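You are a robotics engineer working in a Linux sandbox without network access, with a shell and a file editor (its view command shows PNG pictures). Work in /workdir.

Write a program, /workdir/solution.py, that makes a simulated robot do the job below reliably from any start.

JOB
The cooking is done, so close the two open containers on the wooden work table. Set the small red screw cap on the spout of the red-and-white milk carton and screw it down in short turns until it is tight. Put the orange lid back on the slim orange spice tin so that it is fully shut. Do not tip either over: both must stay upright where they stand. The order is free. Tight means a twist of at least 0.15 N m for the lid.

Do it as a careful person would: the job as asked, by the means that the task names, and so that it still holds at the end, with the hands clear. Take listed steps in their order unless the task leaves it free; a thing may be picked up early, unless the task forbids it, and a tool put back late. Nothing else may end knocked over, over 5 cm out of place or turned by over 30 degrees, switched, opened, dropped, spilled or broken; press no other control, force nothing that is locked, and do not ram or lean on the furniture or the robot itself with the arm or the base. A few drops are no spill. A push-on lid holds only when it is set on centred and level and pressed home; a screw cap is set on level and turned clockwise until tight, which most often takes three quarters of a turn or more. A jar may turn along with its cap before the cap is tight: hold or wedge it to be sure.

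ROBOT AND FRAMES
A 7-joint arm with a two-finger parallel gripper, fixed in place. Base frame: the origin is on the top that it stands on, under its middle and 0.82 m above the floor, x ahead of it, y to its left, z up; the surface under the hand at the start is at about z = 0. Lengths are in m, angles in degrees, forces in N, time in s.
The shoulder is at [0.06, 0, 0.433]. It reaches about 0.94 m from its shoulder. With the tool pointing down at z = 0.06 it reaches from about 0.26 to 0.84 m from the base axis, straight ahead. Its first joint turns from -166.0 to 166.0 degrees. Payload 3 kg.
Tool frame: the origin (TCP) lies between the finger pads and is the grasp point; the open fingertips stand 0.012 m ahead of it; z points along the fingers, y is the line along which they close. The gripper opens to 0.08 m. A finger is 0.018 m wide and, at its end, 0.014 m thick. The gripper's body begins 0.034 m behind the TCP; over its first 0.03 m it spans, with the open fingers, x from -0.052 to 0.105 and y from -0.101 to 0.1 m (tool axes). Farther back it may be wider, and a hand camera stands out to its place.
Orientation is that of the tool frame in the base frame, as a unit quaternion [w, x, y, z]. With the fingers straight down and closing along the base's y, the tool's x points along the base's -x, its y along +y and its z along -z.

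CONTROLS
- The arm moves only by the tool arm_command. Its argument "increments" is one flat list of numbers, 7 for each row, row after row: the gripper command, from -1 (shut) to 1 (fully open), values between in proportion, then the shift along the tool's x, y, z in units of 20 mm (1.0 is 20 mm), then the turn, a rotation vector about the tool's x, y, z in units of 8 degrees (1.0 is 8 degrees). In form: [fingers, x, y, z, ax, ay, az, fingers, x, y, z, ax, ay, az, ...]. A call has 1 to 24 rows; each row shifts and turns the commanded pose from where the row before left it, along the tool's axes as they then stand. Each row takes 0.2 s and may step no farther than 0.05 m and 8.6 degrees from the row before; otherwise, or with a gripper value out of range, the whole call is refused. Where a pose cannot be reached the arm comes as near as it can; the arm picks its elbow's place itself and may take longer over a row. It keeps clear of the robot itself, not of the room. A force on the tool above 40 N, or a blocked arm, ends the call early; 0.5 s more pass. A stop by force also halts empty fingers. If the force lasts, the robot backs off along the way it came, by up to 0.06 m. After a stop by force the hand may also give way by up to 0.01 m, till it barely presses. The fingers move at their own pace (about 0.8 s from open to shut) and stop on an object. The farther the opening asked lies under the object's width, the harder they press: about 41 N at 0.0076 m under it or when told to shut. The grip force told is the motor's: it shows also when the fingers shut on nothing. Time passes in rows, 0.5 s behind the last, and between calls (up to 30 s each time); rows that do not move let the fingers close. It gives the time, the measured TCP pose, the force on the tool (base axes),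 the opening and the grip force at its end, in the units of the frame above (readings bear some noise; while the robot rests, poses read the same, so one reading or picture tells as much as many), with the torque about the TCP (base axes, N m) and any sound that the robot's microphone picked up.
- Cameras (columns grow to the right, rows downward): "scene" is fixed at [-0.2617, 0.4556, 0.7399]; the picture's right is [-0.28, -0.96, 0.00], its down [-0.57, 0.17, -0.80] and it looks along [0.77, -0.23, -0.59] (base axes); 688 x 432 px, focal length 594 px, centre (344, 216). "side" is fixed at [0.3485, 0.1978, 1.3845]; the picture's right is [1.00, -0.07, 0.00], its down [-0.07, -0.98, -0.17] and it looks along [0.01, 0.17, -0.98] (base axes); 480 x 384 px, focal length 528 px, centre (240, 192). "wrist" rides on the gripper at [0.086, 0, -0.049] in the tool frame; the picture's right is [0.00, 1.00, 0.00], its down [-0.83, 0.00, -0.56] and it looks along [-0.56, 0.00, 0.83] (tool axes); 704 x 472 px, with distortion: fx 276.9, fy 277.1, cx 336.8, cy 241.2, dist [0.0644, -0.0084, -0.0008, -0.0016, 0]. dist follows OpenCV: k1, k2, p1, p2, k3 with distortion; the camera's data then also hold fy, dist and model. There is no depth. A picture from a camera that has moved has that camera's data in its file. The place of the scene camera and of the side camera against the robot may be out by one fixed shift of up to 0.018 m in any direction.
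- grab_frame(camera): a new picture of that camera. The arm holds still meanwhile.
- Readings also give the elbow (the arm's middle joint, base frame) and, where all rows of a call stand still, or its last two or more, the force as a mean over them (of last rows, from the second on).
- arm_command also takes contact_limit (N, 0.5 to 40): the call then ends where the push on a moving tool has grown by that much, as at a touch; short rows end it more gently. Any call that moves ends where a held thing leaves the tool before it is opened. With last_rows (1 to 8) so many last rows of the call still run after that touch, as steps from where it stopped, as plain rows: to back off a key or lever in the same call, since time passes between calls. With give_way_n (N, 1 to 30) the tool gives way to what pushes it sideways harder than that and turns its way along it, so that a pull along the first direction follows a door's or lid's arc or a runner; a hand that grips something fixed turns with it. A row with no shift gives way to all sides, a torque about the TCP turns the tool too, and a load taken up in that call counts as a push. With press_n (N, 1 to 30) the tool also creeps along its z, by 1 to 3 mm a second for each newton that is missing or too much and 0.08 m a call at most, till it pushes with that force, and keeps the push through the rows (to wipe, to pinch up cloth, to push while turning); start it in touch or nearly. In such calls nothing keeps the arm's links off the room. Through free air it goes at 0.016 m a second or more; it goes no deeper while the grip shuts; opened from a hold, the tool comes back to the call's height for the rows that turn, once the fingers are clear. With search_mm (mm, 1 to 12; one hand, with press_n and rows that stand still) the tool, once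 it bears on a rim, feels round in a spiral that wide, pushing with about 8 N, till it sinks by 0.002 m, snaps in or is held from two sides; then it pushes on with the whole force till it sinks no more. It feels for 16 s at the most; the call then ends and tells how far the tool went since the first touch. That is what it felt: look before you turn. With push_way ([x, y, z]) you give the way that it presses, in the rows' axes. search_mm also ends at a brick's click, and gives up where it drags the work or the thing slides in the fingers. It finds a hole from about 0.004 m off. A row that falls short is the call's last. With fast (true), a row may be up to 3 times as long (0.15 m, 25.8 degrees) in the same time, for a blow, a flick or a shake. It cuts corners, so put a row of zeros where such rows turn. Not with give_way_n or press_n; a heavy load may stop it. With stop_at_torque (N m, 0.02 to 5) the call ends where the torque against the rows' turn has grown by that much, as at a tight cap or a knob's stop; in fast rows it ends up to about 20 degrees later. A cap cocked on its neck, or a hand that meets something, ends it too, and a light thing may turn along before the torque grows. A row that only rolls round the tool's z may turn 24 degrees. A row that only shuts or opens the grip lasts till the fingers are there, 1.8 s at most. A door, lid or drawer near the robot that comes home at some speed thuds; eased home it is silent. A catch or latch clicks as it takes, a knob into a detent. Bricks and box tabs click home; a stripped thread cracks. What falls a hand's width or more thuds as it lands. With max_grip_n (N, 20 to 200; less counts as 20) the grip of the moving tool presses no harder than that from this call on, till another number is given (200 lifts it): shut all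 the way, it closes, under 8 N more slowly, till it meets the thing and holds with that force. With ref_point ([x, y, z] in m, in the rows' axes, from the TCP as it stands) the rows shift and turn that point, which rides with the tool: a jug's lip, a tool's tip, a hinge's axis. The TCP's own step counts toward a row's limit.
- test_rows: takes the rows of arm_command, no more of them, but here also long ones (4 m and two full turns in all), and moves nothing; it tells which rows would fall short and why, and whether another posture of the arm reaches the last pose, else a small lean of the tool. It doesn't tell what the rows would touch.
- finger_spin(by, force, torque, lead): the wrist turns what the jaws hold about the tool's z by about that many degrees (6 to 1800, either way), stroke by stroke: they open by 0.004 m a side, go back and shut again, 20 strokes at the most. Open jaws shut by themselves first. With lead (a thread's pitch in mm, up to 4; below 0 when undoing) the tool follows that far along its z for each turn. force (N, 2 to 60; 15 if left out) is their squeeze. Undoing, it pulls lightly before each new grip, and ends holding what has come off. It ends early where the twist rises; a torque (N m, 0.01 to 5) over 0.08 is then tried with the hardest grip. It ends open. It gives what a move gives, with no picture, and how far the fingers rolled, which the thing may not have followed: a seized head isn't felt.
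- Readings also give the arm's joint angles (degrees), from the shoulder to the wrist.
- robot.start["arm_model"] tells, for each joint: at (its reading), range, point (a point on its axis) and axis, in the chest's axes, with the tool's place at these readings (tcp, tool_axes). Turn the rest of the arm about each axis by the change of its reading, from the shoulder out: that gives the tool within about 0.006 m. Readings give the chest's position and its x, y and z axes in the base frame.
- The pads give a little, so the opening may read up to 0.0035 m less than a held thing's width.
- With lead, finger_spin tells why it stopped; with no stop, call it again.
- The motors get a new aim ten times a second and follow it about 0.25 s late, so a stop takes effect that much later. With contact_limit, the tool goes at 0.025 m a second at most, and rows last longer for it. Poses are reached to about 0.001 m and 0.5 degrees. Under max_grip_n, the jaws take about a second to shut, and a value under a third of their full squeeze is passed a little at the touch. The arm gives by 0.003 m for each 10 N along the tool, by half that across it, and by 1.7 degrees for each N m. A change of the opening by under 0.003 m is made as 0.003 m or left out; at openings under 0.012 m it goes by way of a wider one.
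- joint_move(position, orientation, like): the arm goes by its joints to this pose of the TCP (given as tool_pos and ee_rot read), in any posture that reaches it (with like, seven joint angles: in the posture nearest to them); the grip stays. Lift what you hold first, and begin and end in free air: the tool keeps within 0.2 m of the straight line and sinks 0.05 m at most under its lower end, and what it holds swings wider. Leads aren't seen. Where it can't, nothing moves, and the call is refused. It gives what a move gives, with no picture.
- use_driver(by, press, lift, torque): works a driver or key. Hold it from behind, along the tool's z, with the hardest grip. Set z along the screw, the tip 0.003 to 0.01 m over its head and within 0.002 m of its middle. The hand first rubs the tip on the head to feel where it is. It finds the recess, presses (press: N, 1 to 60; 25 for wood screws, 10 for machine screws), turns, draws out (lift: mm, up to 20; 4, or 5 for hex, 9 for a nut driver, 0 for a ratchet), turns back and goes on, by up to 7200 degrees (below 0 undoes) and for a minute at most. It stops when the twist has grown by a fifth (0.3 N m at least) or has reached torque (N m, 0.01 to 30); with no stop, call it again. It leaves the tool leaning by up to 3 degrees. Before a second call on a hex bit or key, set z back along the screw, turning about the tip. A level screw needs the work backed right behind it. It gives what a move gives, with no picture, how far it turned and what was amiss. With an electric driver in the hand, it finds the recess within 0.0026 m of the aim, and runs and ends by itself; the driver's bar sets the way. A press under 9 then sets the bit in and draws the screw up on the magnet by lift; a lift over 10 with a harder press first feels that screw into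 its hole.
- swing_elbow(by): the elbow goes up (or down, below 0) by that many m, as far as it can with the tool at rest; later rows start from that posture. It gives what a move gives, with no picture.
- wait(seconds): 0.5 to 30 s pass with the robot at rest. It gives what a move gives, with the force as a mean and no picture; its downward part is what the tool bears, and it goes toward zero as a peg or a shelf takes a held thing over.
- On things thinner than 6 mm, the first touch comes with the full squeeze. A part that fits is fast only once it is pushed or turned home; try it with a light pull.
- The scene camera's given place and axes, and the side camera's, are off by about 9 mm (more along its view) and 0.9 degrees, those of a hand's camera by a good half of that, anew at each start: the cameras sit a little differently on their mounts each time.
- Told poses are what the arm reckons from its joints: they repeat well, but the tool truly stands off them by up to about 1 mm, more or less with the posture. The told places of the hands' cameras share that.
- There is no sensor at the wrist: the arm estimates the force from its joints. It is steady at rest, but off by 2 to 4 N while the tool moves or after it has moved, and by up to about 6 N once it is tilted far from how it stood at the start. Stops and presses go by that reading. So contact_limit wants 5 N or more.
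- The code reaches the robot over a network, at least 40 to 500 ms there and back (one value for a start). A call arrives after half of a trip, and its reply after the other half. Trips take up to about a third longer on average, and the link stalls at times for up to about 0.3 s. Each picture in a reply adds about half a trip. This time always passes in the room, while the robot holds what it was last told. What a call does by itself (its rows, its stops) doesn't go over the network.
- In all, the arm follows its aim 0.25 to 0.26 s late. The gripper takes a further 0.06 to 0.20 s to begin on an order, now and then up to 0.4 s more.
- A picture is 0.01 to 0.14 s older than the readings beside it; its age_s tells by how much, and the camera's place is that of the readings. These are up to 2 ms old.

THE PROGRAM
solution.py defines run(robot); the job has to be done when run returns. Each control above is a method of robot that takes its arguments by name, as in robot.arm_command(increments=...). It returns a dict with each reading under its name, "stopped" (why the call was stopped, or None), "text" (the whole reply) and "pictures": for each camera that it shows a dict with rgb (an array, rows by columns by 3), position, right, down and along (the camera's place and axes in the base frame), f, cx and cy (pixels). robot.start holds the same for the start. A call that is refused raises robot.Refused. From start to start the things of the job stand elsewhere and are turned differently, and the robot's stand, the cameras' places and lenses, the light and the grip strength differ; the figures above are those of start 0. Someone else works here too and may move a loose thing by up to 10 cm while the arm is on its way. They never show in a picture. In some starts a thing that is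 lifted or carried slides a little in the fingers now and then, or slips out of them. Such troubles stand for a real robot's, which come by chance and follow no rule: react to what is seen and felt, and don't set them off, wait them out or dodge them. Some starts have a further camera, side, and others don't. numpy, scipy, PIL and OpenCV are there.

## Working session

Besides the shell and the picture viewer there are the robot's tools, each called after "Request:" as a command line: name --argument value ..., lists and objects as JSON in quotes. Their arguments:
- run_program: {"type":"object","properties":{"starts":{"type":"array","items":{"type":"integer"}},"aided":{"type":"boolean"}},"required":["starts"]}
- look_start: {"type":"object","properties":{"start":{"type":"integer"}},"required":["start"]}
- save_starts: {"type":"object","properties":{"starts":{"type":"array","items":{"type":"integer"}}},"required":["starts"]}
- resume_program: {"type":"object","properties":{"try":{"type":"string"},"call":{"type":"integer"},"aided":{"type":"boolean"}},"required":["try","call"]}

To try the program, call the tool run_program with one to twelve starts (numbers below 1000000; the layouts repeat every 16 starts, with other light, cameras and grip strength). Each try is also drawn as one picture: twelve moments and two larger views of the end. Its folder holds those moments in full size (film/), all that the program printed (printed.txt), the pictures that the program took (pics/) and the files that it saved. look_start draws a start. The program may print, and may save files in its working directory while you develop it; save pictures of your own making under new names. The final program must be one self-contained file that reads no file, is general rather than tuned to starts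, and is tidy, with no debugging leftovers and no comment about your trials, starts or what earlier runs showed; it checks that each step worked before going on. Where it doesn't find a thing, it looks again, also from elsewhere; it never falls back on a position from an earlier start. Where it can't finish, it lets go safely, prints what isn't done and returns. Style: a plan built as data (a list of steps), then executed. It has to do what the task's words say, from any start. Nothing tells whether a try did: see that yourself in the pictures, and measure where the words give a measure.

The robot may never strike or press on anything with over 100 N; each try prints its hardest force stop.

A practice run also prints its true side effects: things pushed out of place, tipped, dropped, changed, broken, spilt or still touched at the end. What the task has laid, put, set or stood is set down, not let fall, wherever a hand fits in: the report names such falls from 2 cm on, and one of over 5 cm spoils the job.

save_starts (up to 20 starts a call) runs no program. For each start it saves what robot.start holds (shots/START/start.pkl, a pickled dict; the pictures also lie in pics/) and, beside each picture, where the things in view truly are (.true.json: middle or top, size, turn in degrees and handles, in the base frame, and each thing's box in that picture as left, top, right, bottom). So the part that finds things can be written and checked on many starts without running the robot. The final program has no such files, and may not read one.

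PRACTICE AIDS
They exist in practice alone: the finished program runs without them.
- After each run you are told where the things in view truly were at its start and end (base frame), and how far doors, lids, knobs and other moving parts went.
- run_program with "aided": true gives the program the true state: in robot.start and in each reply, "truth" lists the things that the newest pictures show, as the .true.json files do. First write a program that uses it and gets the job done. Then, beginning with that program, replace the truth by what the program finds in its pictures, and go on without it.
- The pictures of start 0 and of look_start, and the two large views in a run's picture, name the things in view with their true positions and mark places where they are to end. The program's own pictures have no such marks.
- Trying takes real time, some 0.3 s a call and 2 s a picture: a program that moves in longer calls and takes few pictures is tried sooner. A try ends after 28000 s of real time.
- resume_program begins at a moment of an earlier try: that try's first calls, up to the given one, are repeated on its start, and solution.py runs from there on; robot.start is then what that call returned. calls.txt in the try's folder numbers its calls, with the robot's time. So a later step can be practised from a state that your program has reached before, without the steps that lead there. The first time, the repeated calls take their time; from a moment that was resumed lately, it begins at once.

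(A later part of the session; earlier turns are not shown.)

Request:
run_program --starts '[400,417,434,451,468,485,502,519]'

```text
start 400: the program ran to its end; ended at 405 s after 412 calls; force stops 0; side effects: none; picture: runs/060_start400/film.png
truly, at the start (base frame, m): milk carton middle [0.311, 0.219, 0.099], turned -156.0 degrees; cinnamon tin middle [0.445, 0.582, 0.054], turned -165.0 degrees; coffee mill wheel middle [0.633, -0.082, 0.183], turned to 0.0 degrees (shut 0.0, open 360.0); almond cracker lever middle [0.528, -0.344, 0.231], turned to -0.0 degrees (shut 0.0, open 80.0); unshelled almond middle [0.418, 0.034, 0.015], turned -135.0 degrees; unshelled almond middle [0.389, 0.06, 0.015], turned -137.0 degrees; unshelled almond middle [0.38, -0.001, 0.015], turned -131.0 degrees; glazed bowl middle [0.47, 0.166, 0.025], turned -42.0 degrees; unshelled almond middle [0.358, 0.024, 0.015], turned -145.0 degrees; unshelled almond middle [0.366, 0.082, 0.015], turned -131.0 degrees; almond basket middle [0.357, 0.025, 0.015], turned -135.0 degrees; unshelled almond middle [0.348, -0.036, 0.015], turned -143.0 degrees; unshelled almond middle [0.331, 0.048, 0.015], turned -131.0 degrees; unshelled almond middle [0.325, -0.009, 0.015], turned -143.0 degrees
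truly, at the end (base frame, m): milk carton middle [0.31, 0.215, 0.099], turned -156.0 degrees; cinnamon tin middle [0.444, 0.581, 0.054], turned -166.0 degrees; cinnamon tin lid middle [0.444, 0.581, 0.103], turned 141.0 degrees; chocolate box middle [0.689, 0.385, 0.05], turned -127.0 degrees; lid middle [0.31, 0.215, 0.196], turned -148.0 degrees; noodle box middle [0.781, 0.463, 0.06], turned -141.0 degrees
truly, parts that move: coffee mill wheel turns from 0 (shut) to 360 (open) degrees: 0 at the start, 0 to 0 on the way, 0 at the end; almond cracker lever turns from 0 (shut) to 80 (open) degrees: -0 at the start, -0 to -0 on the way, -0 at the end; left table drawer slides from 0 (shut) to 328 (open) mm: 0 at the start, 0 to 0 on the way, 0 at the end
Both containers are closed.

start 417: the program ran to its end; ended at 377 s after 398 calls; force stops 0; side effects: none; picture: runs/060_start417/film.png
truly, at the start (base frame, m): milk carton middle [0.229, 0.286, 0.099], turned 59.0 degrees; cinnamon tin middle [0.535, 0.547, 0.054], turned -53.0 degrees; cinnamon tin lid middle [0.453, 0.481, 0.007], turned 135.0 degrees; lid middle [0.375, 0.262, 0.006], turned 135.0 degrees
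truly, at the end (base frame, m): milk carton middle [0.223, 0.278, 0.099], turned 58.0 degrees; cinnamon tin middle [0.534, 0.547, 0.054], turned -53.0 degrees; cinnamon tin lid middle [0.534, 0.547, 0.103], turned 134.0 degrees; chocolate box middle [0.689, 0.385, 0.05], turned -127.0 degrees; noodle box middle [0.781, 0.463, 0.06], turned -141.0 degrees; green-banded coffee cup middle [0.574, 0.239, 0.029], turned 165.0 degrees; lid middle [0.223, 0.278, 0.196], turned -12.0 degrees
truly, parts that move: left table drawer slides from 0 (shut) to 328 (open) mm: 0 at the start, 0 to 0 on the way, 0 at the end
Both containers are closed.

start 434: the program ran to its end; ended at 446 s after 426 calls; force stops 0; side effects: none; picture: runs/060_start434/film.png
truly, at the start (base frame, m): milk carton middle [0.506, 0.337, 0.099], turned -120.0 degrees; cinnamon tin middle [0.619, 0.479, 0.054], turned 134.0 degrees; cinnamon tin lid middle [0.453, 0.481, 0.007], turned 135.0 degrees
truly, at the end (base frame, m): milk carton middle [0.501, 0.333, 0.099], turned -121.0 degrees; cinnamon tin middle [0.618, 0.478, 0.054], turned 134.0 degrees; cinnamon tin lid middle [0.618, 0.478, 0.103], turned 113.0 degrees; lid middle [0.501, 0.333, 0.196], turned -75.0 degrees; chocolate box middle [0.689, 0.385, 0.05], turned -127.0 degrees; noodle box middle [0.781, 0.463, 0.06], turned -141.0 degrees; green-banded coffee cup middle [0.574, 0.239, 0.029], turned 165.0 degrees; brass weight middle [0.845, 0.301, 0.022], turned -135.0 degrees; brass weight middle [0.813, 0.269, 0.018], turned -135.0 degrees; brass weight middle [0.884, 0.339, 0.03], turned -135.0 degrees; brass weight middle [0.788, 0.244, 0.014], turned -135.0 degrees; brass weight middle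 [0.93, 0.385, 0.038], turned -135.0 degrees; glazed bowl middle [0.47, 0.166, 0.025], turned -42.0 degrees
truly, parts that move: left table drawer slides from 0 (shut) to 328 (open) mm: 0 at the start, 0 to 0 on the way, 0 at the end; coffee mill wheel turns from 0 (shut) to 360 (open) degrees: 0 at the start, 0 to 0 on the way, 0 at the end
Both containers are closed.

start 451: the program ran to its end; ended at 530 s after 423 calls; force stops 0; side effects: none; picture: runs/060_start451/film.png
truly, at the start (base frame, m): milk carton middle [0.583, 0.389, 0.099], turned 117.0 degrees; cinnamon tin middle [0.498, 0.348, 0.054], turned -32.0 degrees; cinnamon tin lid middle [0.417, 0.445, 0.007], turned 135.0 degrees; lid middle [0.339, 0.226, 0.006], turned 135.0 degrees; green-banded coffee cup middle [0.538, 0.204, 0.029], turned 165.0 degrees; chocolate box middle [0.654, 0.35, 0.05], turned -127.0 degrees; glazed bowl middle [0.435, 0.131, 0.025], turned -42.0 degrees
truly, at the end (base frame, m): milk carton middle [0.587, 0.381, 0.099], turned 117.0 degrees; cinnamon tin middle [0.497, 0.347, 0.054], turned -32.0 degrees; lid middle [0.587, 0.381, 0.196], turned -159.0 degrees; cinnamon tin lid middle [0.497, 0.347, 0.103], turned 125.0 degrees; chocolate box middle [0.654, 0.35, 0.05], turned -127.0 degrees; green-banded coffee cup middle [0.538, 0.204, 0.029], turned 165.0 degrees; glazed bowl middle [0.435, 0.131, 0.025], turned -42.0 degrees; noodle box middle [0.746, 0.428, 0.06], turned -141.0 degrees; brass weight middle [0.753, 0.209, 0.014], turned -135.0 degrees; brass weight middle [0.778, 0.233, 0.018], turned -135.0 degrees; brass weight middle [0.81, 0.265, 0.022], turned -135.0 degrees; left table drawer middle [0.429,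 0.327, -0.13], slid to 0.0 (shut 0.0, open 0.328); unshelled almond middle [0.33, 0.047, 0.015], turned -131.0 degrees
truly, parts that move: left table drawer slides from 0 (shut) to 328 (open) mm: 0 at the start, 0 to 0 on the way, 0 at the end
Both containers are closed.

start 468: the program ran to its end; ended at 580 s after 611 calls; force stops 0; side effects: none; picture: runs/060_start468/film.png
truly, at the start (base frame, m): milk carton middle [0.188, 0.256, 0.099], turned -81.0 degrees; cinnamon tin middle [0.298, 0.387, 0.054], turned 115.0 degrees; coffee mill wheel middle [0.598, -0.117, 0.183], turned to 0.0 degrees (shut 0.0, open 360.0); glazed bowl middle [0.435, 0.131, 0.025], turned -42.0 degrees; green-banded coffee cup middle [0.538, 0.204, 0.029], turned 165.0 degrees; unshelled almond middle [0.354, 0.025, 0.015], turned -137.0 degrees; unshelled almond middle [0.382, -0.002, 0.015], turned -135.0 degrees; unshelled almond middle [0.33, 0.047, 0.015], turned -131.0 degrees; lid middle [0.339, 0.226, 0.006], turned 135.0 degrees; unshelled almond middle [0.322, -0.012, 0.015], turned -145.0 degrees; unshelled almond middle [0.345, -0.036, 0.015], turned -131.0 degrees; unshelled almond middle [0.296, 0.012, 0.015], turned -131.0 degrees; almond basket middle [0.322, -0.011, 0.015], turned -135.0 degrees
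truly, at the end (base frame, m): milk carton middle [0.184, 0.25, 0.099], turned -82.0 degrees; cinnamon tin middle [0.298, 0.386, 0.054], turned 115.0 degrees; cinnamon tin lid middle [0.298, 0.386, 0.103], turned 97.0 degrees; lid middle [0.184, 0.25, 0.196], turned 173.0 degrees; glazed bowl middle [0.435, 0.131, 0.025], turned -42.0 degrees; green-banded coffee cup middle [0.538, 0.204, 0.029], turned 165.0 degrees; chocolate box middle [0.654, 0.35, 0.05], turned -127.0 degrees; unshelled almond middle [0.33, 0.047, 0.015], turned -131.0 degrees
truly, parts that move: coffee mill wheel turns from 0 (shut) to 360 (open) degrees: 0 at the start, 0 to 0 on the way, 0 at the end; almond cracker lever turns from 0 (shut) to 80 (open) degrees: -0 at the start, -0 to -0 on the way, -0 at the end; citrus press lever turns from 0 (shut) to 80 (open) degrees: -0 at the start, -0 to -0 on the way, -0 at the end; left table drawer slides from 0 (shut) to 328 (open) mm: 0 at the start, 0 to 0 on the way, 0 at the end
Could not set the cap on the spout: the cap does not go onto the carton
Could not pick up the lid: the arm did not get there: stopped in row 10: the held thing left the tool; the commanded pose is now the measured one
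Both containers are closed.

start 485: the program ran to its end; ended at 335 s after 377 calls; force stops 0; side effects: none; picture: runs/060_start485/film.png
truly, at the start (base frame, m): milk carton middle [0.197, 0.322, 0.099], turned -152.0 degrees; cinnamon tin middle [0.602, 0.488, 0.054], turned -18.0 degrees; green-banded coffee cup middle [0.574, 0.239, 0.029], turned 165.0 degrees; lid middle [0.375, 0.262, 0.006], turned 135.0 degrees; glazed bowl middle [0.47, 0.166, 0.025], turned -42.0 degrees; cinnamon tin lid middle [0.453, 0.481, 0.007], turned 135.0 degrees; chocolate box middle [0.689, 0.385, 0.05], turned -127.0 degrees; unshelled almond middle [0.366, 0.082, 0.015], turned -131.0 degrees; unshelled almond middle [0.389, 0.06, 0.015], turned -137.0 degrees; unshelled almond middle [0.418, 0.034, 0.015], turned -135.0 degrees; unshelled almond middle [0.331, 0.048, 0.015], turned -131.0 degrees
truly, at the end (base frame, m): milk carton middle [0.193, 0.32, 0.099], turned -153.0 degrees; cinnamon tin middle [0.602, 0.487, 0.054], turned -18.0 degrees; cinnamon tin lid middle [0.602, 0.487, 0.103], turned 113.0 degrees; chocolate box middle [0.689, 0.385, 0.05], turned -127.0 degrees; noodle box middle [0.781, 0.463, 0.06], turned -141.0 degrees; green-banded coffee cup middle [0.574, 0.239, 0.029], turned 165.0 degrees; brass weight middle [0.845, 0.301, 0.022], turned -135.0 degrees; brass weight middle [0.813, 0.269, 0.018], turned -135.0 degrees; brass weight middle [0.788, 0.244, 0.014], turned -135.0 degrees; brass weight middle [0.884, 0.339, 0.03], turned -135.0 degrees; brass weight middle [0.93, 0.385, 0.038], turned -135.0 degrees; glazed bowl middle [0.47, 0.166, 0.025], turned -42.0 degrees
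truly, parts that move: left table drawer slides from 0 (shut) to 328 (open) mm: 0 at the start, 0 to 0 on the way, 0 at the end
Both containers are closed.

start 502: the program ran to its end; ended at 460 s after 434 calls; force stops 0; side effects: none; picture: runs/060_start502/film.png
truly, at the start (base frame, m): milk carton middle [0.316, -0.052, 0.099], turned -6.0 degrees; cinnamon tin middle [0.787, 0.086, 0.054], turned 102.0 degrees; cinnamon tin lid middle [0.61, 0.02, 0.007], turned 90.0 degrees; lid middle [0.4, -0.08, 0.006], turned 90.0 degrees
truly, at the end (base frame, m): milk carton middle [0.312, -0.05, 0.099], turned -7.0 degrees; cinnamon tin middle [0.787, 0.087, 0.054], turned 102.0 degrees; cinnamon tin lid middle [0.787, 0.087, 0.103], turned 94.0 degrees; noodle box middle [0.83, -0.225, 0.06], turned 174.0 degrees; chocolate box middle [0.71, -0.215, 0.05], turned -172.0 degrees
Both containers are closed.

start 519: the program ran to its end; ended at 404 s after 408 calls; force stops 0; side effects: none; picture: runs/060_start519/film.png
truly, at the start (base frame, m): milk carton middle [0.311, 0.223, 0.099], turned 122.0 degrees; cinnamon tin middle [0.635, 0.47, 0.054], turned -17.0 degrees; coffee mill wheel middle [0.669, -0.047, 0.183], turned to 0.0 degrees (shut 0.0, open 360.0); almond cracker lever middle [0.563, -0.309, 0.231], turned to -0.0 degrees (shut 0.0, open 80.0); unshelled almond middle [0.416, 0.034, 0.015], turned -131.0 degrees; unshelled almond middle [0.453, 0.069, 0.015], turned -135.0 degrees; unshelled almond middle [0.384, -0.001, 0.015], turned -143.0 degrees; unshelled almond middle [0.393, 0.059, 0.015], turned -145.0 degrees; unshelled almond middle [0.36, 0.026, 0.015], turned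 -143.0 degrees; unshelled almond middle [0.425, 0.095, 0.015], turned -137.0 degrees; almond basket middle [0.392, 0.06, 0.015], turned -135.0 degrees; unshelled almond middle [0.367, 0.083, 0.015], turned -131.0 degrees; unshelled almond middle [0.401, 0.117, 0.015], turned -131.0 degrees; unshelled almond middle [0.335, 0.052, 0.015], turned -126.0 degrees; glazed bowl middle [0.506, 0.202, 0.025], turned -42.0 degrees; small clay dish middle [0.262, -0.035, 0.015], turned 135.0 degrees
truly, at the end (base frame, m): milk carton middle [0.306, 0.218, 0.099], turned 122.0 degrees; cinnamon tin middle [0.634, 0.47, 0.054], turned -17.0 degrees; cinnamon tin lid middle [0.634, 0.47, 0.103], turned 125.0 degrees; chocolate box middle [0.725, 0.421, 0.05], turned -127.0 degrees; noodle box middle [0.817, 0.499, 0.06], turned -141.0 degrees; green-banded coffee cup middle [0.609, 0.275, 0.029], turned 165.0 degrees; brass weight middle [0.849, 0.304, 0.018], turned -135.0 degrees; brass weight middle [0.824, 0.279, 0.014], turned -135.0 degrees; brass weight middle [0.88, 0.336, 0.022], turned -135.0 degrees; glazed bowl middle [0.506, 0.202, 0.025], turned -42.0 degrees; brass weight middle [0.919, 0.375, 0.03], turned -135.0 degrees; lid middle [0.306, 0.218, 0.196], turned -26.0 degrees; brass weight middle [0.965, 0.421, 0.038], turned -135.0 degrees
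truly, parts that move: coffee mill wheel turns from 0 (shut) to 360 (open) degrees: 0 at the start, 0 to 0 on the way, 0 at the end; almond cracker lever turns from 0 (shut) to 80 (open) degrees: -0 at the start, -0 to -0 on the way, -0 at the end; left table drawer slides from 0 (shut) to 328 (open) mm: 0 at the start, 0 to 0 on the way, 0 at the end
Both containers are closed.
```

Request:
run_program --starts '[520,537,554,571,588,605,622,639]'

```text
start 520: the program ran to its end; ended at 351 s after 395 calls; force stops 0; side effects: none; picture: runs/061_start520/film.png
truly, at the start (base frame, m): milk carton middle [0.211, 0.299, 0.099], turned -161.0 degrees; cinnamon tin middle [0.535, 0.544, 0.054], turned 160.0 degrees; glazed bowl middle [0.47, 0.166, 0.025], turned -42.0 degrees; lid middle [0.375, 0.262, 0.006], turned 135.0 degrees; green-banded coffee cup middle [0.574, 0.239, 0.029], turned 165.0 degrees
truly, at the end (base frame, m): milk carton middle [0.211, 0.301, 0.099], turned -162.0 degrees; cinnamon tin middle [0.535, 0.543, 0.054], turned 160.0 degrees; cinnamon tin lid middle [0.535, 0.543, 0.103], turned 134.0 degrees; chocolate box middle [0.689, 0.385, 0.05], turned -127.0 degrees; noodle box middle [0.781, 0.463, 0.06], turned -141.0 degrees; green-banded coffee cup middle [0.574, 0.239, 0.029], turned 165.0 degrees; lid middle [0.211, 0.301, 0.196], turned 170.0 degrees
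truly, parts that move: left table drawer slides from 0 (shut) to 328 (open) mm: 0 at the start, 0 to 0 on the way, 0 at the end
Both containers are closed.

start 537: the program ran to its end; ended at 413 s after 449 calls; force stops 0; side effects: none; picture: runs/061_start537/film.png
truly, at the start (base frame, m): milk carton middle [0.421, 0.284, 0.099], turned 86.0 degrees; cinnamon tin middle [0.53, 0.348, 0.054], turned 157.0 degrees; coffee mill wheel middle [0.598, -0.117, 0.183], turned to 0.0 degrees (shut 0.0, open 360.0); glazed bowl middle [0.435, 0.131, 0.025], turned -42.0 degrees; green-banded coffee cup middle [0.538, 0.204, 0.029], turned 165.0 degrees; unshelled almond middle [0.354, 0.025, 0.015], turned -137.0 degrees; unshelled almond middle [0.33, 0.047, 0.015], turned -131.0 degrees; unshelled almond middle [0.382, -0.002, 0.015], turned -135.0 degrees; lid middle [0.339, 0.226, 0.006], turned 135.0 degrees
truly, at the end (base frame, m): milk carton middle [0.418, 0.283, 0.099], turned 85.0 degrees; cinnamon tin middle [0.53, 0.348, 0.054], turned 157.0 degrees; lid middle [0.418, 0.283, 0.196], turned -86.0 degrees; cinnamon tin lid middle [0.53, 0.348, 0.103], turned 129.0 degrees; chocolate box middle [0.654, 0.35, 0.05], turned -127.0 degrees; green-banded coffee cup middle [0.538, 0.204, 0.029], turned 165.0 degrees; noodle box middle [0.746, 0.428, 0.06], turned -141.0 degrees; glazed bowl middle [0.435, 0.131, 0.025], turned -42.0 degrees; brass weight middle [0.753, 0.209, 0.014], turned -135.0 degrees; brass weight middle [0.778, 0.233, 0.018], turned -135.0 degrees; brass weight middle [0.81, 0.265, 0.022], turned -135.0 degrees; brass weight middle [0.849, 0.304, 0.03], turned -135.0 degrees; left table drawer middle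 [0.429, 0.327, -0.13], slid to 0.0 (shut 0.0, open 0.328)
truly, parts that move: coffee mill wheel turns from 0 (shut) to 360 (open) degrees: 0 at the start, 0 to 0 on the way, 0 at the end; left table drawer slides from 0 (shut) to 328 (open) mm: 0 at the start, 0 to 0 on the way, 0 at the end
Both containers are closed.

start 554: the program ran to its end; ended at 659 s after 564 calls; force stops 4, the hardest at 40 N; side effects: none; picture: runs/061_start554/film.png
truly, at the start (base frame, m): milk carton middle [0.334, 0.202, 0.099], turned 4.0 degrees; cinnamon tin middle [0.615, 0.515, 0.054], turned -111.0 degrees; coffee mill wheel middle [0.669, -0.047, 0.183], turned to 0.0 degrees (shut 0.0, open 360.0); almond cracker lever middle [0.563, -0.309, 0.231], turned to -0.0 degrees (shut 0.0, open 80.0); unshelled almond middle [0.453, 0.069, 0.015], turned -135.0 degrees; unshelled almond middle [0.416, 0.034, 0.015], turned -131.0 degrees; unshelled almond middle [0.384, -0.001, 0.015], turned -143.0 degrees; unshelled almond middle [0.393, 0.059, 0.015], turned -145.0 degrees; unshelled almond middle [0.425, 0.095, 0.015], turned -137.0 degrees; unshelled almond middle [0.36, 0.026, 0.015], turned -143.0 degrees; almond basket middle [0.392, 0.06, 0.015], turned -135.0 degrees; unshelled almond middle [0.401, 0.117, 0.015], turned -131.0 degrees; unshelled almond middle [0.367, 0.083, 0.015], turned -131.0 degrees; unshelled almond middle [0.335, 0.052, 0.015], turned -126.0 degrees; glazed bowl middle [0.506, 0.202, 0.025], turned -42.0 degrees; small clay dish middle [0.262, -0.035, 0.015], turned 135.0 degrees
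truly, at the end (base frame, m): milk carton middle [0.333, 0.199, 0.099], turned 4.0 degrees; cinnamon tin middle [0.614, 0.514, 0.054], turned -112.0 degrees; cinnamon tin lid middle [0.614, 0.514, 0.103], turned -4.0 degrees; chocolate box middle [0.725, 0.421, 0.05], turned -127.0 degrees; noodle box middle [0.817, 0.499, 0.06], turned -141.0 degrees; green-banded coffee cup middle [0.609, 0.275, 0.029], turned 165.0 degrees; brass weight middle [0.849, 0.304, 0.018], turned -135.0 degrees; brass weight middle [0.88, 0.336, 0.022], turned -135.0 degrees; brass weight middle [0.824, 0.279, 0.014], turned -135.0 degrees; glazed bowl middle [0.506, 0.202, 0.025], turned -42.0 degrees; brass weight middle [0.919, 0.375, 0.03], turned -135.0 degrees; lid middle [0.333, 0.199, 0.196], turned -123.0 degrees
truly, parts that move: coffee mill wheel turns from 0 (shut) to 360 (open) degrees: 0 at the start, 0 to 0 on the way, 0 at the end; almond cracker lever turns from 0 (shut) to 80 (open) degrees: -0 at the start, -0 to -0 on the way, -0 at the end; left table drawer slides from 0 (shut) to 328 (open) mm: 0 at the start, 0 to 0 on the way, 0 at the end
Could not pick up the cap: the fingers shut to 0.035 m, not on the cap
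Could not pick up the cap: the fingers shut to 0.034 m, not on the cap
Could not pick up the cap: the arm did not get there: stopped in row 13: the held thing left the tool; the commanded pose is now the measured one
Could not pick up the lid: the fingers shut to 0.064 m, not on the lid
Both containers are closed.

start 571: the program ran to its end; ended at 423 s after 419 calls; force stops 0; side effects: none; picture: runs/061_start571/film.png
truly, at the start (base frame, m): milk carton middle [0.385, 0.484, 0.099], turned -102.0 degrees; cinnamon tin middle [0.467, 0.427, 0.054], turned 126.0 degrees; coffee mill wheel middle [0.669, -0.047, 0.183], turned to 0.0 degrees (shut 0.0, open 360.0); glazed bowl middle [0.506, 0.202, 0.025], turned -42.0 degrees; unshelled almond middle [0.401, 0.117, 0.015], turned -131.0 degrees; unshelled almond middle [0.425, 0.095, 0.015], turned -137.0 degrees; unshelled almond middle [0.453, 0.069, 0.015], turned -135.0 degrees; unshelled almond middle [0.367, 0.083, 0.015], turned -131.0 degrees; unshelled almond middle [0.393, 0.059, 0.015], turned -145.0 degrees; unshelled almond middle [0.416, 0.034, 0.015], turned -131.0 degrees; almond basket middle [0.392, 0.06, 0.015], turned -135.0 degrees; lid middle [0.41, 0.297, 0.006], turned 135.0 degrees; unshelled almond middle [0.335, 0.052, 0.015], turned -126.0 degrees; unshelled almond middle [0.36, 0.026, 0.015], turned -143.0 degrees; green-banded coffee cup middle [0.609, 0.275, 0.029], turned 165.0 degrees; unshelled almond middle [0.384, -0.001, 0.015], turned -143.0 degrees
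truly, at the end (base frame, m): milk carton middle [0.384, 0.478, 0.099], turned -102.0 degrees; cinnamon tin middle [0.467, 0.428, 0.054], turned 126.0 degrees; lid middle [0.384, 0.478, 0.196], turned -140.0 degrees; cinnamon tin lid middle [0.467, 0.428, 0.103], turned 34.0 degrees; green-banded coffee cup middle [0.609, 0.275, 0.029], turned 165.0 degrees; glazed bowl middle [0.506, 0.202, 0.025], turned -42.0 degrees; chocolate box middle [0.725, 0.421, 0.05], turned -127.0 degrees; unshelled almond middle [0.401, 0.117, 0.015], turned -131.0 degrees; noodle box middle [0.817, 0.499, 0.06], turned -141.0 degrees; left table drawer middle [0.499, 0.398, -0.13], slid to 0.0 (shut 0.0, open 0.328); unshelled almond middle [0.425, 0.095, 0.015], turned -137.0 degrees
truly, parts that move: coffee mill wheel turns from 0 (shut) to 360 (open) degrees: 0 at the start, 0 to 0 on the way, 0 at the end; left table drawer slides from 0 (shut) to 328 (open) mm: 0 at the start, 0 to 0 on the way, 0 at the end
Both containers are closed.

start 588: the program ran to its end; ended at 452 s after 470 calls; force stops 0; side effects: none; picture: runs/061_start588/film.png
truly, at the start (base frame, m): milk carton middle [0.372, 0.416, 0.099], turned 138.0 degrees; cinnamon tin middle [0.504, 0.651, 0.054], turned -53.0 degrees; glazed bowl middle [0.506, 0.202, 0.025], turned -42.0 degrees; lid middle [0.41, 0.297, 0.006], turned 135.0 degrees; green-banded coffee cup middle [0.609, 0.275, 0.029], turned 165.0 degrees; unshelled almond middle [0.401, 0.117, 0.015], turned -131.0 degrees; unshelled almond middle [0.425, 0.095, 0.015], turned -137.0 degrees; cinnamon tin lid middle [0.488, 0.516, 0.007], turned 135.0 degrees
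truly, at the end (base frame, m): milk carton middle [0.372, 0.418, 0.099], turned 138.0 degrees; cinnamon tin middle [0.504, 0.651, 0.054], turned -53.0 degrees; cinnamon tin lid middle [0.504, 0.651, 0.103], turned -143.0 degrees; lid middle [0.372, 0.418, 0.196], turned -145.0 degrees; chocolate box middle [0.725, 0.421, 0.05], turned -127.0 degrees; noodle box middle [0.817, 0.499, 0.06], turned -141.0 degrees
truly, parts that move: left table drawer slides from 0 (shut) to 328 (open) mm: 0 at the start, 0 to 0 on the way, 0 at the end
Both containers are closed.

start 605: the program ran to its end; ended at 539 s after 451 calls; force stops 0; side effects: none; picture: runs/061_start605/film.png
truly, at the start (base frame, m): milk carton middle [0.314, 0.373, 0.099], turned -85.0 degrees; cinnamon tin middle [0.458, 0.432, 0.054], turned 161.0 degrees; lid middle [0.41, 0.297, 0.006], turned 135.0 degrees
truly, at the end (base frame, m): milk carton middle [0.316, 0.368, 0.099], turned -85.0 degrees; cinnamon tin middle [0.456, 0.431, 0.054], turned 161.0 degrees; lid middle [0.316, 0.368, 0.196], turned -39.0 degrees; cinnamon tin lid middle [0.456, 0.431, 0.103], turned -17.0 degrees; green-banded coffee cup middle [0.609, 0.275, 0.029], turned 165.0 degrees; glazed bowl middle [0.506, 0.202, 0.025], turned -42.0 degrees; chocolate box middle [0.725, 0.421, 0.05], turned -127.0 degrees; unshelled almond middle [0.401, 0.117, 0.015], turned -131.0 degrees; left table drawer middle [0.499, 0.398, -0.13], slid to 0.0 (shut 0.0, open 0.328); unshelled almond middle [0.425, 0.095, 0.015], turned -137.0 degrees; noodle box middle [0.817, 0.499, 0.06], turned -141.0 degrees
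truly, parts that move: left table drawer slides from 0 (shut) to 328 (open) mm: 0 at the start, 0 to 0 on the way, 0 at the end
Both containers are closed.

start 622: the program ran to its end; ended at 524 s after 458 calls; force stops 0; side effects: none; picture: runs/061_start622/film.png
truly, at the start (base frame, m): milk carton middle [0.561, 0.489, 0.099], turned 49.0 degrees; cinnamon tin middle [0.531, 0.595, 0.054], turned 88.0 degrees; coffee mill wheel middle [0.633, -0.082, 0.183], turned to 0.0 degrees (shut 0.0, open 360.0); unshelled almond middle [0.418, 0.034, 0.015], turned -135.0 degrees; unshelled almond middle [0.389, 0.06, 0.015], turned -137.0 degrees; unshelled almond middle [0.38, -0.001, 0.015], turned -131.0 degrees; unshelled almond middle [0.358, 0.024, 0.015], turned -145.0 degrees; unshelled almond middle [0.366, 0.082, 0.015], turned -131.0 degrees; almond basket middle [0.357, 0.025, 0.015], turned -135.0 degrees; glazed bowl middle [0.47, 0.166, 0.025], turned -42.0 degrees; unshelled almond middle [0.348, -0.036, 0.015], turned -143.0 degrees; unshelled almond middle [0.331, 0.048, 0.015], turned -131.0 degrees; unshelled almond middle [0.325, -0.009, 0.015], turned -143.0 degrees; unshelled almond middle [0.299, 0.017, 0.015], turned -126.0 degrees; almond cracker lever middle [0.528, -0.344, 0.231], turned to -0.0 degrees (shut 0.0, open 80.0); green-banded coffee cup middle [0.574, 0.239, 0.029], turned 165.0 degrees
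truly, at the end (base frame, m): milk carton middle [0.562, 0.487, 0.099], turned 48.0 degrees; cinnamon tin middle [0.529, 0.595, 0.054], turned 88.0 degrees; lid middle [0.562, 0.487, 0.196], turned -144.0 degrees; cinnamon tin lid middle [0.529, 0.595, 0.103], turned 50.0 degrees; chocolate box middle [0.689, 0.385, 0.05], turned -127.0 degrees; noodle box middle [0.781, 0.463, 0.06], turned -141.0 degrees
truly, parts that move: coffee mill wheel turns from 0 (shut) to 360 (open) degrees: 0 at the start, 0 to 0 on the way, 0 at the end; almond cracker lever turns from 0 (shut) to 80 (open) degrees: -0 at the start, -0 to -0 on the way, -0 at the end
Both containers are closed.

start 639: the program ran to its end; ended at 419 s after 394 calls; force stops 0; side effects: none; picture: runs/061_start639/film.png
truly, at the start (base frame, m): milk carton middle [0.317, 0.233, 0.099], turned -46.0 degrees; cinnamon tin middle [0.587, 0.511, 0.054], turned -31.0 degrees; glazed bowl middle [0.47, 0.166, 0.025], turned -42.0 degrees; green-banded coffee cup middle [0.574, 0.239, 0.029], turned 165.0 degrees; lid middle [0.375, 0.262, 0.006], turned 135.0 degrees; coffee mill wheel middle [0.633, -0.082, 0.183], turned to 0.0 degrees (shut 0.0, open 360.0); unshelled almond middle [0.366, 0.082, 0.015], turned -131.0 degrees; unshelled almond middle [0.389, 0.06, 0.015], turned -137.0 degrees; unshelled almond middle [0.418, 0.034, 0.015], turned -135.0 degrees; chocolate box middle [0.689, 0.385, 0.05], turned -127.0 degrees; unshelled almond middle [0.331, 0.048, 0.015], turned -131.0 degrees
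truly, at the end (base frame, m): milk carton middle [0.315, 0.229, 0.099], turned -46.0 degrees; cinnamon tin middle [0.586, 0.51, 0.054], turned -31.0 degrees; cinnamon tin lid middle [0.586, 0.51, 0.103], turned 154.0 degrees; chocolate box middle [0.689, 0.385, 0.05], turned -127.0 degrees; noodle box middle [0.781, 0.463, 0.06], turned -141.0 degrees; green-banded coffee cup middle [0.574, 0.239, 0.029], turned 165.0 degrees; lid middle [0.315, 0.229, 0.196], turned -138.0 degrees; brass weight middle [0.845, 0.301, 0.022], turned -135.0 degrees; brass weight middle [0.813, 0.269, 0.018], turned -135.0 degrees; brass weight middle [0.884, 0.339, 0.03], turned -135.0 degrees; brass weight middle [0.788, 0.244, 0.014], turned -135.0 degrees
truly, parts that move: coffee mill wheel turns from 0 (shut) to 360 (open) degrees: 0 at the start, 0 to 0 on the way, 0 at the end; left table drawer slides from 0 (shut) to 328 (open) mm: 0 at the start, 0 to 0 on the way, 0 at the end
Both containers are closed.
```

```bash
cd /workdir && md5sum solution.py && ls runs | tail -20 && ls runs/061_start554 && cat runs/061_start554/printed.txt | head -50 && cat runs/061_start554/calls.txt | head -150
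```

```text
2c77dfabfa47c5adea041c8ebd24faf9  solution.py
059_start2014
059_start2019
059_start2096
059_start298
060_start400
060_start417
060_start434
060_start451
060_start468
060_start485
060_start502
060_start519
061_start520
061_start537
061_start554
061_start571
061_start588
061_start605
061_start622
061_start639
calls.txt
film
film.png
pics
printed.txt
solution.py
Could not pick up the cap: the fingers shut to 0.035 m, not on the cap
Could not pick up the cap: the fingers shut to 0.034 m, not on the cap
Could not pick up the cap: the arm did not get there: stopped in row 13: the held thing left the tool; the commanded pose is now the measured one
Could not pick up the lid: the fingers shut to 0.064 m, not on the lid
Both containers are closed.
1 0.1 s grab_frame
2 0.6 s grab_frame
3 3.3 s arm_command
4 4.6 s joint_move
5 4.9 s grab_frame
6 5.2 s grab_frame
7 6.9 s arm_command
8 7.1 s grab_frame
9 9.9 s arm_command
10 10.1 s grab_frame
11 13.4 s arm_command
12 13.7 s grab_frame
13 17.0 s arm_command
14 17.3 s grab_frame
15 19.4 s arm_command
16 19.6 s grab_frame
17 21.0 s arm_command
18 21.2 s grab_frame
19 22.6 s arm_command
20 22.8 s grab_frame
21 24.1 s arm_command
22 24.3 s grab_frame
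23 27.7 s arm_command
24 28.0 s grab_frame
25 29.2 s arm_command
26 29.5 s grab_frame
27 30.7 s arm_command
28 31.0 s grab_frame
29 50.6 s arm_command
30 50.9 s grab_frame
31 53.3 s arm_command
32 53.6 s grab_frame
33 55.3 s arm_command
34 55.6 s grab_frame
35 56.9 s arm_command
36 57.2 s grab_frame
37 59.4 s arm_command
38 59.6 s grab_frame
39 61.2 s arm_command
40 61.4 s grab_frame
41 62.5 s arm_command
42 64.8 s arm_command
43 67.5 s arm_command
44 67.8 s grab_frame
45 68.1 s grab_frame
46 69.4 s arm_command
47 72.5 s arm_command
48 74.1 s arm_command
49 75.2 s joint_move
50 75.4 s grab_frame
51 75.8 s grab_frame
52 78.2 s arm_command
53 78.4 s grab_frame
54 80.2 s arm_command
55 80.4 s grab_frame
56 81.8 s arm_command
57 82.0 s grab_frame
58 84.2 s arm_command
59 84.4 s grab_frame
60 85.8 s arm_command
61 86.0 s grab_frame
62 86.4 s grab_frame
63 87.6 s arm_command
64 91.4 s arm_command
65 92.9 s arm_command
66 93.9 s joint_move
67 94.2 s grab_frame
68 94.5 s grab_frame
69 96.5 s arm_command
70 97.6 s joint_move
71 97.8 s grab_frame
72 98.2 s grab_frame
73 99.5 s arm_command
74 99.7 s grab_frame
75 101.0 s arm_command
76 101.2 s grab_frame
77 115.5 s arm_command
78 116.4 s joint_move
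79 116.7 s grab_frame
80 117.0 s grab_frame
81 119.4 s arm_command
82 119.7 s grab_frame
83 121.6 s arm_command
84 121.8 s grab_frame
85 123.1 s arm_command
86 123.4 s grab_frame
87 125.5 s arm_command
88 125.8 s grab_frame
89 127.6 s arm_command
90 127.8 s grab_frame
91 128.9 s arm_command
92 130.9 s arm_command
93 133.5 s arm_command
94 133.8 s grab_frame
95 134.2 s grab_frame
96 135.7 s arm_command
97 138.9 s arm_command
98 140.5 s arm_command
99 141.5 s joint_move
100 141.7 s grab_frame
101 142.1 s grab_frame
102 144.5 s arm_command
103 144.8 s grab_frame
104 146.5 s arm_command
105 146.7 s grab_frame
106 148.0 s arm_command
107 148.3 s grab_frame
108 150.4 s arm_command
109 150.7 s grab_frame
110 152.0 s arm_command
111 152.3 s grab_frame
112 152.7 s grab_frame
113 153.9 s arm_command
114 157.7 s arm_command
115 159.7 s arm_command
116 160.7 s joint_move
117 160.9 s grab_frame
118 161.3 s grab_frame
119 163.5 s arm_command
120 163.8 s grab_frame
121 165.1 s arm_command
122 165.3 s grab_frame
123 166.6 s arm_command
124 166.8 s grab_frame
125 170.2 s arm_command
126 171.2 s joint_move
127 171.5 s grab_frame
128 171.8 s grab_frame
129 174.2 s arm_command
130 174.4 s grab_frame
131 176.2 s arm_command
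132 176.4 s grab_frame
133 177.8 s arm_command
134 178.0 s grab_frame
135 180.2 s arm_command
136 180.4 s grab_frame
137 181.8 s arm_command
138 182.0 s grab_frame
139 185.7 s arm_command
140 186.0 s grab_frame
141 186.3 s grab_frame
142 187.8 s arm_command
143 188.9 s arm_command
144 190.7 s arm_command
145 191.6 s joint_move
146 191.9 s grab_frame
147 192.2 s grab_frame
148 194.5 s arm_command
149 195.4 s joint_move
150 195.7 s grab_frame
```

View /workdir/runs/061_start554/film.png

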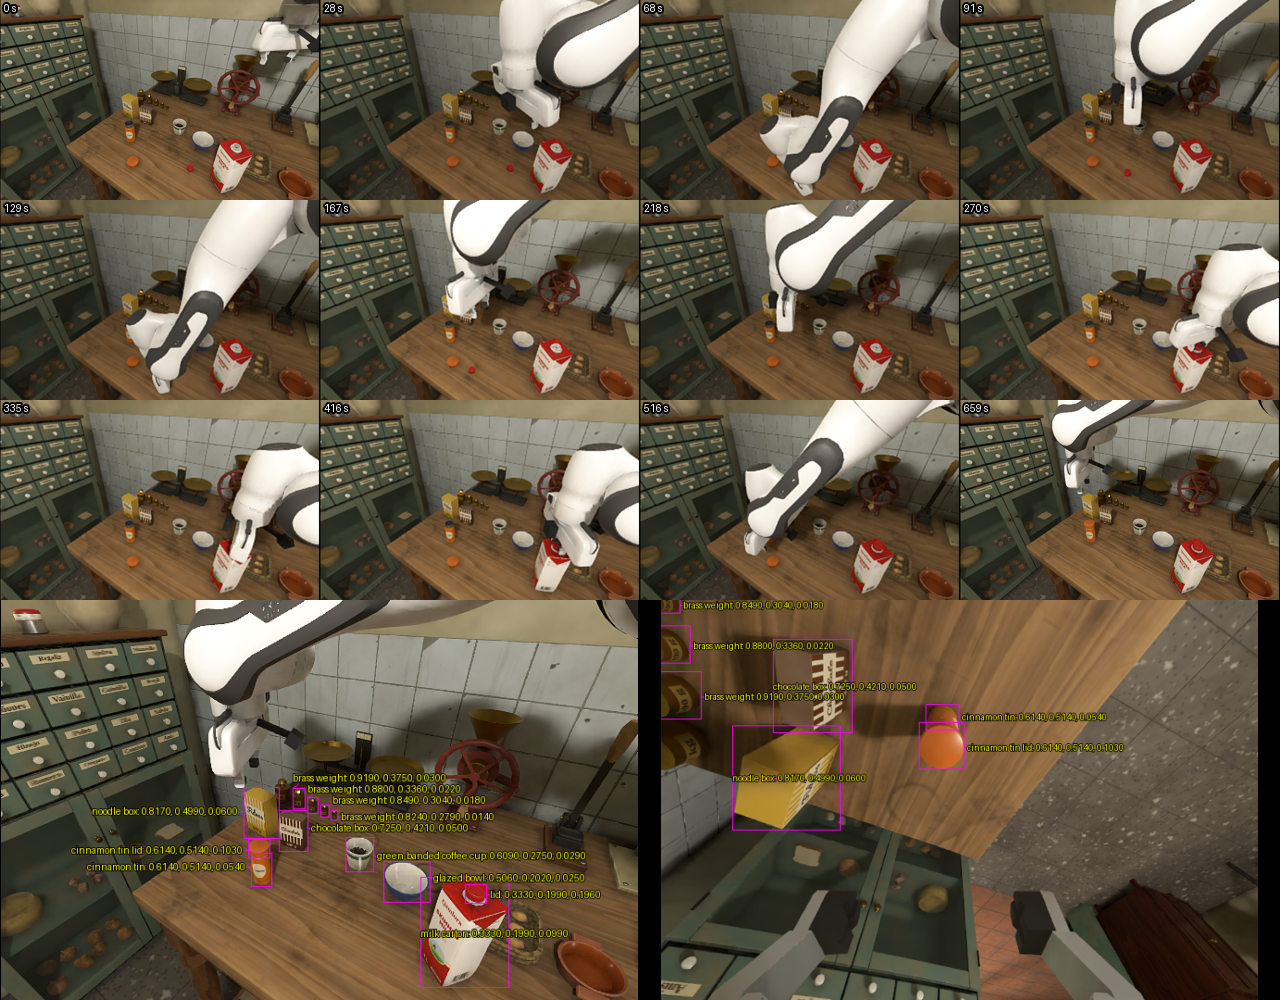

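```bash
cd /workdir && ls runs/061_start554/pics | head -200; sed -n 150,400p runs/061_start554/calls.txt | tr '\n' ';'; wc -l src/*
```

```text
000_scene.json
000_scene.png
000_side.json
000_side.png
000_wrist.json
000_wrist.png
001_wrist.json
001_wrist.png
002_wrist.json
002_wrist.png
005_wrist.json
005_wrist.png
006_wrist.json
006_wrist.png
009_wrist.json
009_wrist.png
011_wrist.json
011_wrist.png
014_wrist.json
014_wrist.png
016_wrist.json
016_wrist.png
019_wrist.json
019_wrist.png
021_wrist.json
021_wrist.png
023_wrist.json
023_wrist.png
025_wrist.json
025_wrist.png
028_wrist.json
028_wrist.png
030_wrist.json
030_wrist.png
032_wrist.json
032_wrist.png
035_wrist.json
035_wrist.png
037_wrist.json
037_wrist.png
039_wrist.json
039_wrist.png
042_wrist.json
042_wrist.png
044_wrist.json
044_wrist.png
046_wrist.json
046_wrist.png
052_wrist.json
052_wrist.png
053_wrist.json
053_wrist.png
059_wrist.json
059_wrist.png
060_wrist.json
060_wrist.png
062_wrist.json
062_wrist.png
065_wrist.json
065_wrist.png
067_wrist.json
067_wrist.png
069_wrist.json
069_wrist.png
072_wrist.json
072_wrist.png
073_wrist.json
073_wrist.png
079_wrist.json
079_wrist.png
080_wrist.json
080_wrist.png
084_wrist.json
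084_wrist.png
085_wrist.json
085_wrist.png
087_wrist.json
087_wrist.png
089_wrist.json
089_wrist.png
093_wrist.json
093_wrist.png
094_wrist.json
094_wrist.png
096_wrist.json
096_wrist.png
099_wrist.json
099_wrist.png
101_wrist.json
101_wrist.png
103_wrist.json
103_wrist.png
105_wrist.json
105_wrist.png
110_wrist.json
110_wrist.png
111_wrist.json
111_wrist.png
117_wrist.json
117_wrist.png
118_wrist.json
118_wrist.png
120_wrist.json
120_wrist.png
123_wrist.json
123_wrist.png
125_wrist.json
125_wrist.png
127_wrist.json
127_wrist.png
129_wrist.json
129_wrist.png
130_wrist.json
130_wrist.png
136_wrist.json
136_wrist.png
137_wrist.json
137_wrist.png
139_wrist.json
139_wrist.png
141_wrist.json
141_wrist.png
144_wrist.json
144_wrist.png
147_wrist.json
147_wrist.png
148_wrist.json
148_wrist.png
150_wrist.json
150_wrist.png
153_wrist.json
153_wrist.png
155_wrist.json
155_wrist.png
157_wrist.json
157_wrist.png
159_wrist.json
159_wrist.png
162_wrist.json
162_wrist.png
163_wrist.json
163_wrist.png
168_wrist.json
168_wrist.png
169_wrist.json
169_wrist.png
172_wrist.json
172_wrist.png
174_wrist.json
174_wrist.png
176_wrist.json
176_wrist.png
178_wrist.json
178_wrist.png
181_wrist.json
181_wrist.png
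182_wrist.json
182_wrist.png
185_wrist.json
185_wrist.png
187_wrist.json
187_wrist.png
189_wrist.json
189_wrist.png
191_wrist.json
191_wrist.png
193_wrist.json
193_wrist.png
194_wrist.json
194_wrist.png
197_wrist.json
197_wrist.png
200_wrist.json
200_wrist.png
201_wrist.json
201_wrist.png
203_wrist.json
203_wrist.png
205_wrist.json
205_wrist.png
210_wrist.json
210_wrist.png
212_wrist.json
212_wrist.png
213_wrist.json
213_wrist.png
219_wrist.json
219_wrist.png
222_wrist.json
222_wrist.png
224_wrist.json
224_wrist.png
227_wrist.json
227_wrist.png
229_wrist.json
229_wrist.png
231_wrist.json
231_wrist.png
233_wrist.json
233_wrist.png
150 195.7 s grab_frame;151 196.1 s grab_frame;152 197.4 s arm_command;153 197.6 s grab_frame;154 198.9 s arm_command;155 199.1 s grab_frame;156 202.4 s arm_command;157 203.4 s joint_move;158 203.7 s grab_frame;159 204.0 s grab_frame;160 206.4 s arm_command;161 206.6 s grab_frame;162 208.4 s arm_command;163 208.6 s grab_frame;164 209.9 s arm_command;165 210.2 s grab_frame;166 212.5 s arm_command;167 212.7 s grab_frame;168 214.1 s arm_command;169 214.4 s grab_frame;170 214.7 s grab_frame;171 218.2 s arm_command;172 218.4 s grab_frame;173 221.0 s arm_command;174 222.1 s joint_move;175 222.3 s grab_frame;176 222.7 s grab_frame;177 224.2 s arm_command;178 224.5 s grab_frame;179 226.7 s arm_command;180 226.9 s grab_frame;181 229.2 s arm_command;182 230.8 s arm_command;183 232.5 s arm_command;184 232.8 s grab_frame;185 234.9 s arm_command;186 235.1 s grab_frame;187 235.4 s grab_frame;188 237.1 s arm_command;189 238.5 s arm_command;190 239.6 s arm_command;191 241.6 s arm_command;192 242.9 s joint_move;193 243.2 s grab_frame;194 244.5 s arm_command;195 244.7 s grab_frame;196 246.5 s arm_command;197 246.7 s grab_frame;198 248.2 s arm_command;199 249.5 s arm_command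;200 249.8 s grab_frame;201 251.2 s arm_command;202 251.4 s grab_frame;203 252.9 s arm_command;204 253.2 s grab_frame;205 254.7 s arm_command;206 254.9 s grab_frame;207 256.4 s arm_command;208 256.6 s grab_frame;209 258.7 s arm_command;210 258.9 s grab_frame;211 261.3 s arm_command;212 261.5 s grab_frame;213 263.7 s arm_command;214 263.9 s grab_frame;215 266.1 s arm_command;216 266.3 s grab_frame;217 268.4 s arm_command;218 268.6 s grab_frame;219 270.2 s arm_command;220 270.4 s grab_frame;221 271.9 s arm_command;222 272.1 s grab_frame;223 273.5 s arm_command;224 273.8 s grab_frame;225 275.3 s arm_command;226 276.8 s arm_command;227 280.2 s arm_command;228 280.4 s grab_frame;229 282.1 s arm_command;230 282.4 s grab_frame;231 284.4 s arm_command;232 285.7 s arm_command;233 286.0 s grab_frame;234 287.4 s arm_command;235 287.6 s grab_frame;236 289.1 s arm_command;237 289.4 s grab_frame;238 290.8 s arm_command;239 291.1 s grab_frame;240 292.5 s arm_command;241 292.8 s grab_frame;242 294.9 s arm_command;243 295.2 s grab_frame;244 297.3 s arm_command;245 297.5 s grab_frame;246 299.6 s arm_command;247 299.9 s grab_frame;248 302.0 s arm_command;249 302.2 s grab_frame;250 304.4 s arm_command;251 304.6 s grab_frame;252 306.1 s arm_command;253 306.4 s grab_frame;254 307.9 s arm_command;255 308.1 s grab_frame;256 309.6 s arm_command;257 309.8 s grab_frame;258 311.5 s arm_command;259 312.9 s arm_command;260 316.2 s arm_command;261 316.5 s grab_frame;262 318.2 s arm_command;263 318.5 s grab_frame;264 319.9 s arm_command;265 321.3 s arm_command;266 321.5 s grab_frame;267 323.0 s arm_command;268 323.2 s grab_frame;269 324.7 s arm_command;270 324.9 s grab_frame;271 326.4 s arm_command;272 326.7 s grab_frame;273 328.1 s arm_command;274 328.4 s grab_frame;275 330.6 s arm_command;276 330.8 s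 grab_frame;277 332.9 s arm_command;278 333.1 s grab_frame;279 335.3 s arm_command;280 335.5 s grab_frame;281 337.8 s arm_command;282 338.0 s grab_frame;283 339.8 s arm_command;284 340.0 s grab_frame;285 341.7 s arm_command;286 342.0 s grab_frame;287 343.5 s arm_command;288 343.8 s grab_frame;289 345.3 s arm_command;290 345.6 s grab_frame;291 347.0 s arm_command;292 347.3 s grab_frame;293 349.0 s arm_command;294 349.2 s grab_frame;295 351.0 s arm_command;296 352.3 s arm_command;297 355.2 s arm_command;298 355.4 s grab_frame;299 357.2 s arm_command;300 357.5 s grab_frame;301 359.4 s arm_command;302 360.8 s arm_command;303 361.0 s grab_frame;304 362.5 s arm_command;305 362.7 s grab_frame;306 364.2 s arm_command;307 364.5 s grab_frame;308 366.0 s arm_command;309 366.2 s grab_frame;310 367.7 s arm_command;311 368.0 s grab_frame;312 370.1 s arm_command;313 370.3 s grab_frame;314 372.1 s arm_command;315 372.3 s grab_frame;316 374.0 s arm_command;317 374.3 s grab_frame;318 376.0 s arm_command;319 376.2 s grab_frame;320 377.8 s arm_command;321 378.0 s grab_frame;322 379.5 s arm_command;323 379.7 s grab_frame;324 381.2 s arm_command;325 381.4 s grab_frame;326 384.1 s arm_command;327 384.4 s grab_frame;328 386.1 s arm_command;329 387.5 s arm_command;330 388.4 s arm_command;331 388.7 s grab_frame;332 390.4 s arm_command;333 390.6 s grab_frame;334 392.6 s arm_command;335 394.0 s arm_command;336 394.2 s grab_frame;337 395.7 s arm_command;338 395.9 s grab_frame;339 397.4 s arm_command;340 397.7 s grab_frame;341 399.1 s arm_command;342 399.4 s grab_frame;343 400.9 s arm_command;344 401.1 s grab_frame;345 402.5 s arm_command;346 402.8 s grab_frame;347 404.5 s arm_command;348 404.8 s grab_frame;349 406.5 s arm_command;350 406.7 s grab_frame;351 408.5 s arm_command;352 408.7 s grab_frame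;353 410.4 s arm_command;354 410.7 s grab_frame;355 412.2 s arm_command;356 412.5 s grab_frame;357 413.9 s arm_command;358 414.2 s grab_frame;359 415.6 s arm_command;360 415.9 s grab_frame;361 418.0 s arm_command;362 418.2 s grab_frame;363 420.6 s arm_command;364 421.9 s arm_command;365 422.9 s arm_command;366 423.1 s grab_frame;367 424.8 s arm_command;368 425.1 s grab_frame;369 426.6 s arm_command;370 426.8 s grab_frame;371 428.6 s arm_command;372 429.9 s arm_command;373 430.2 s grab_frame;374 431.6 s arm_command;375 431.9 s grab_frame;376 433.4 s arm_command;377 433.6 s grab_frame;378 435.1 s arm_command;379 435.3 s grab_frame;380 436.8 s arm_command;381 437.1 s grab_frame;382 438.5 s arm_command;383 438.8 s grab_frame;384 440.5 s arm_command;385 440.7 s grab_frame;386 442.4 s arm_command;387 442.7 s grab_frame;388 444.4 s arm_command;389 444.7 s grab_frame;390 446.2 s arm_command;391 446.5 s grab_frame;392 447.9 s arm_command;393 448.2 s grab_frame;394 449.6 s arm_command;395 449.9 s grab_frame;396 451.6 s arm_command;397 451.9 s grab_frame;398 453.4 s arm_command;399 454.8 s arm_command;400 455.7 s arm_command;   74 src/10_head.py
  192 src/20_view.py
  198 src/30_fit.py
  161 src/40_room.py
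  147 src/50_arm.py
  736 src/60_job.py
 1508 total
```

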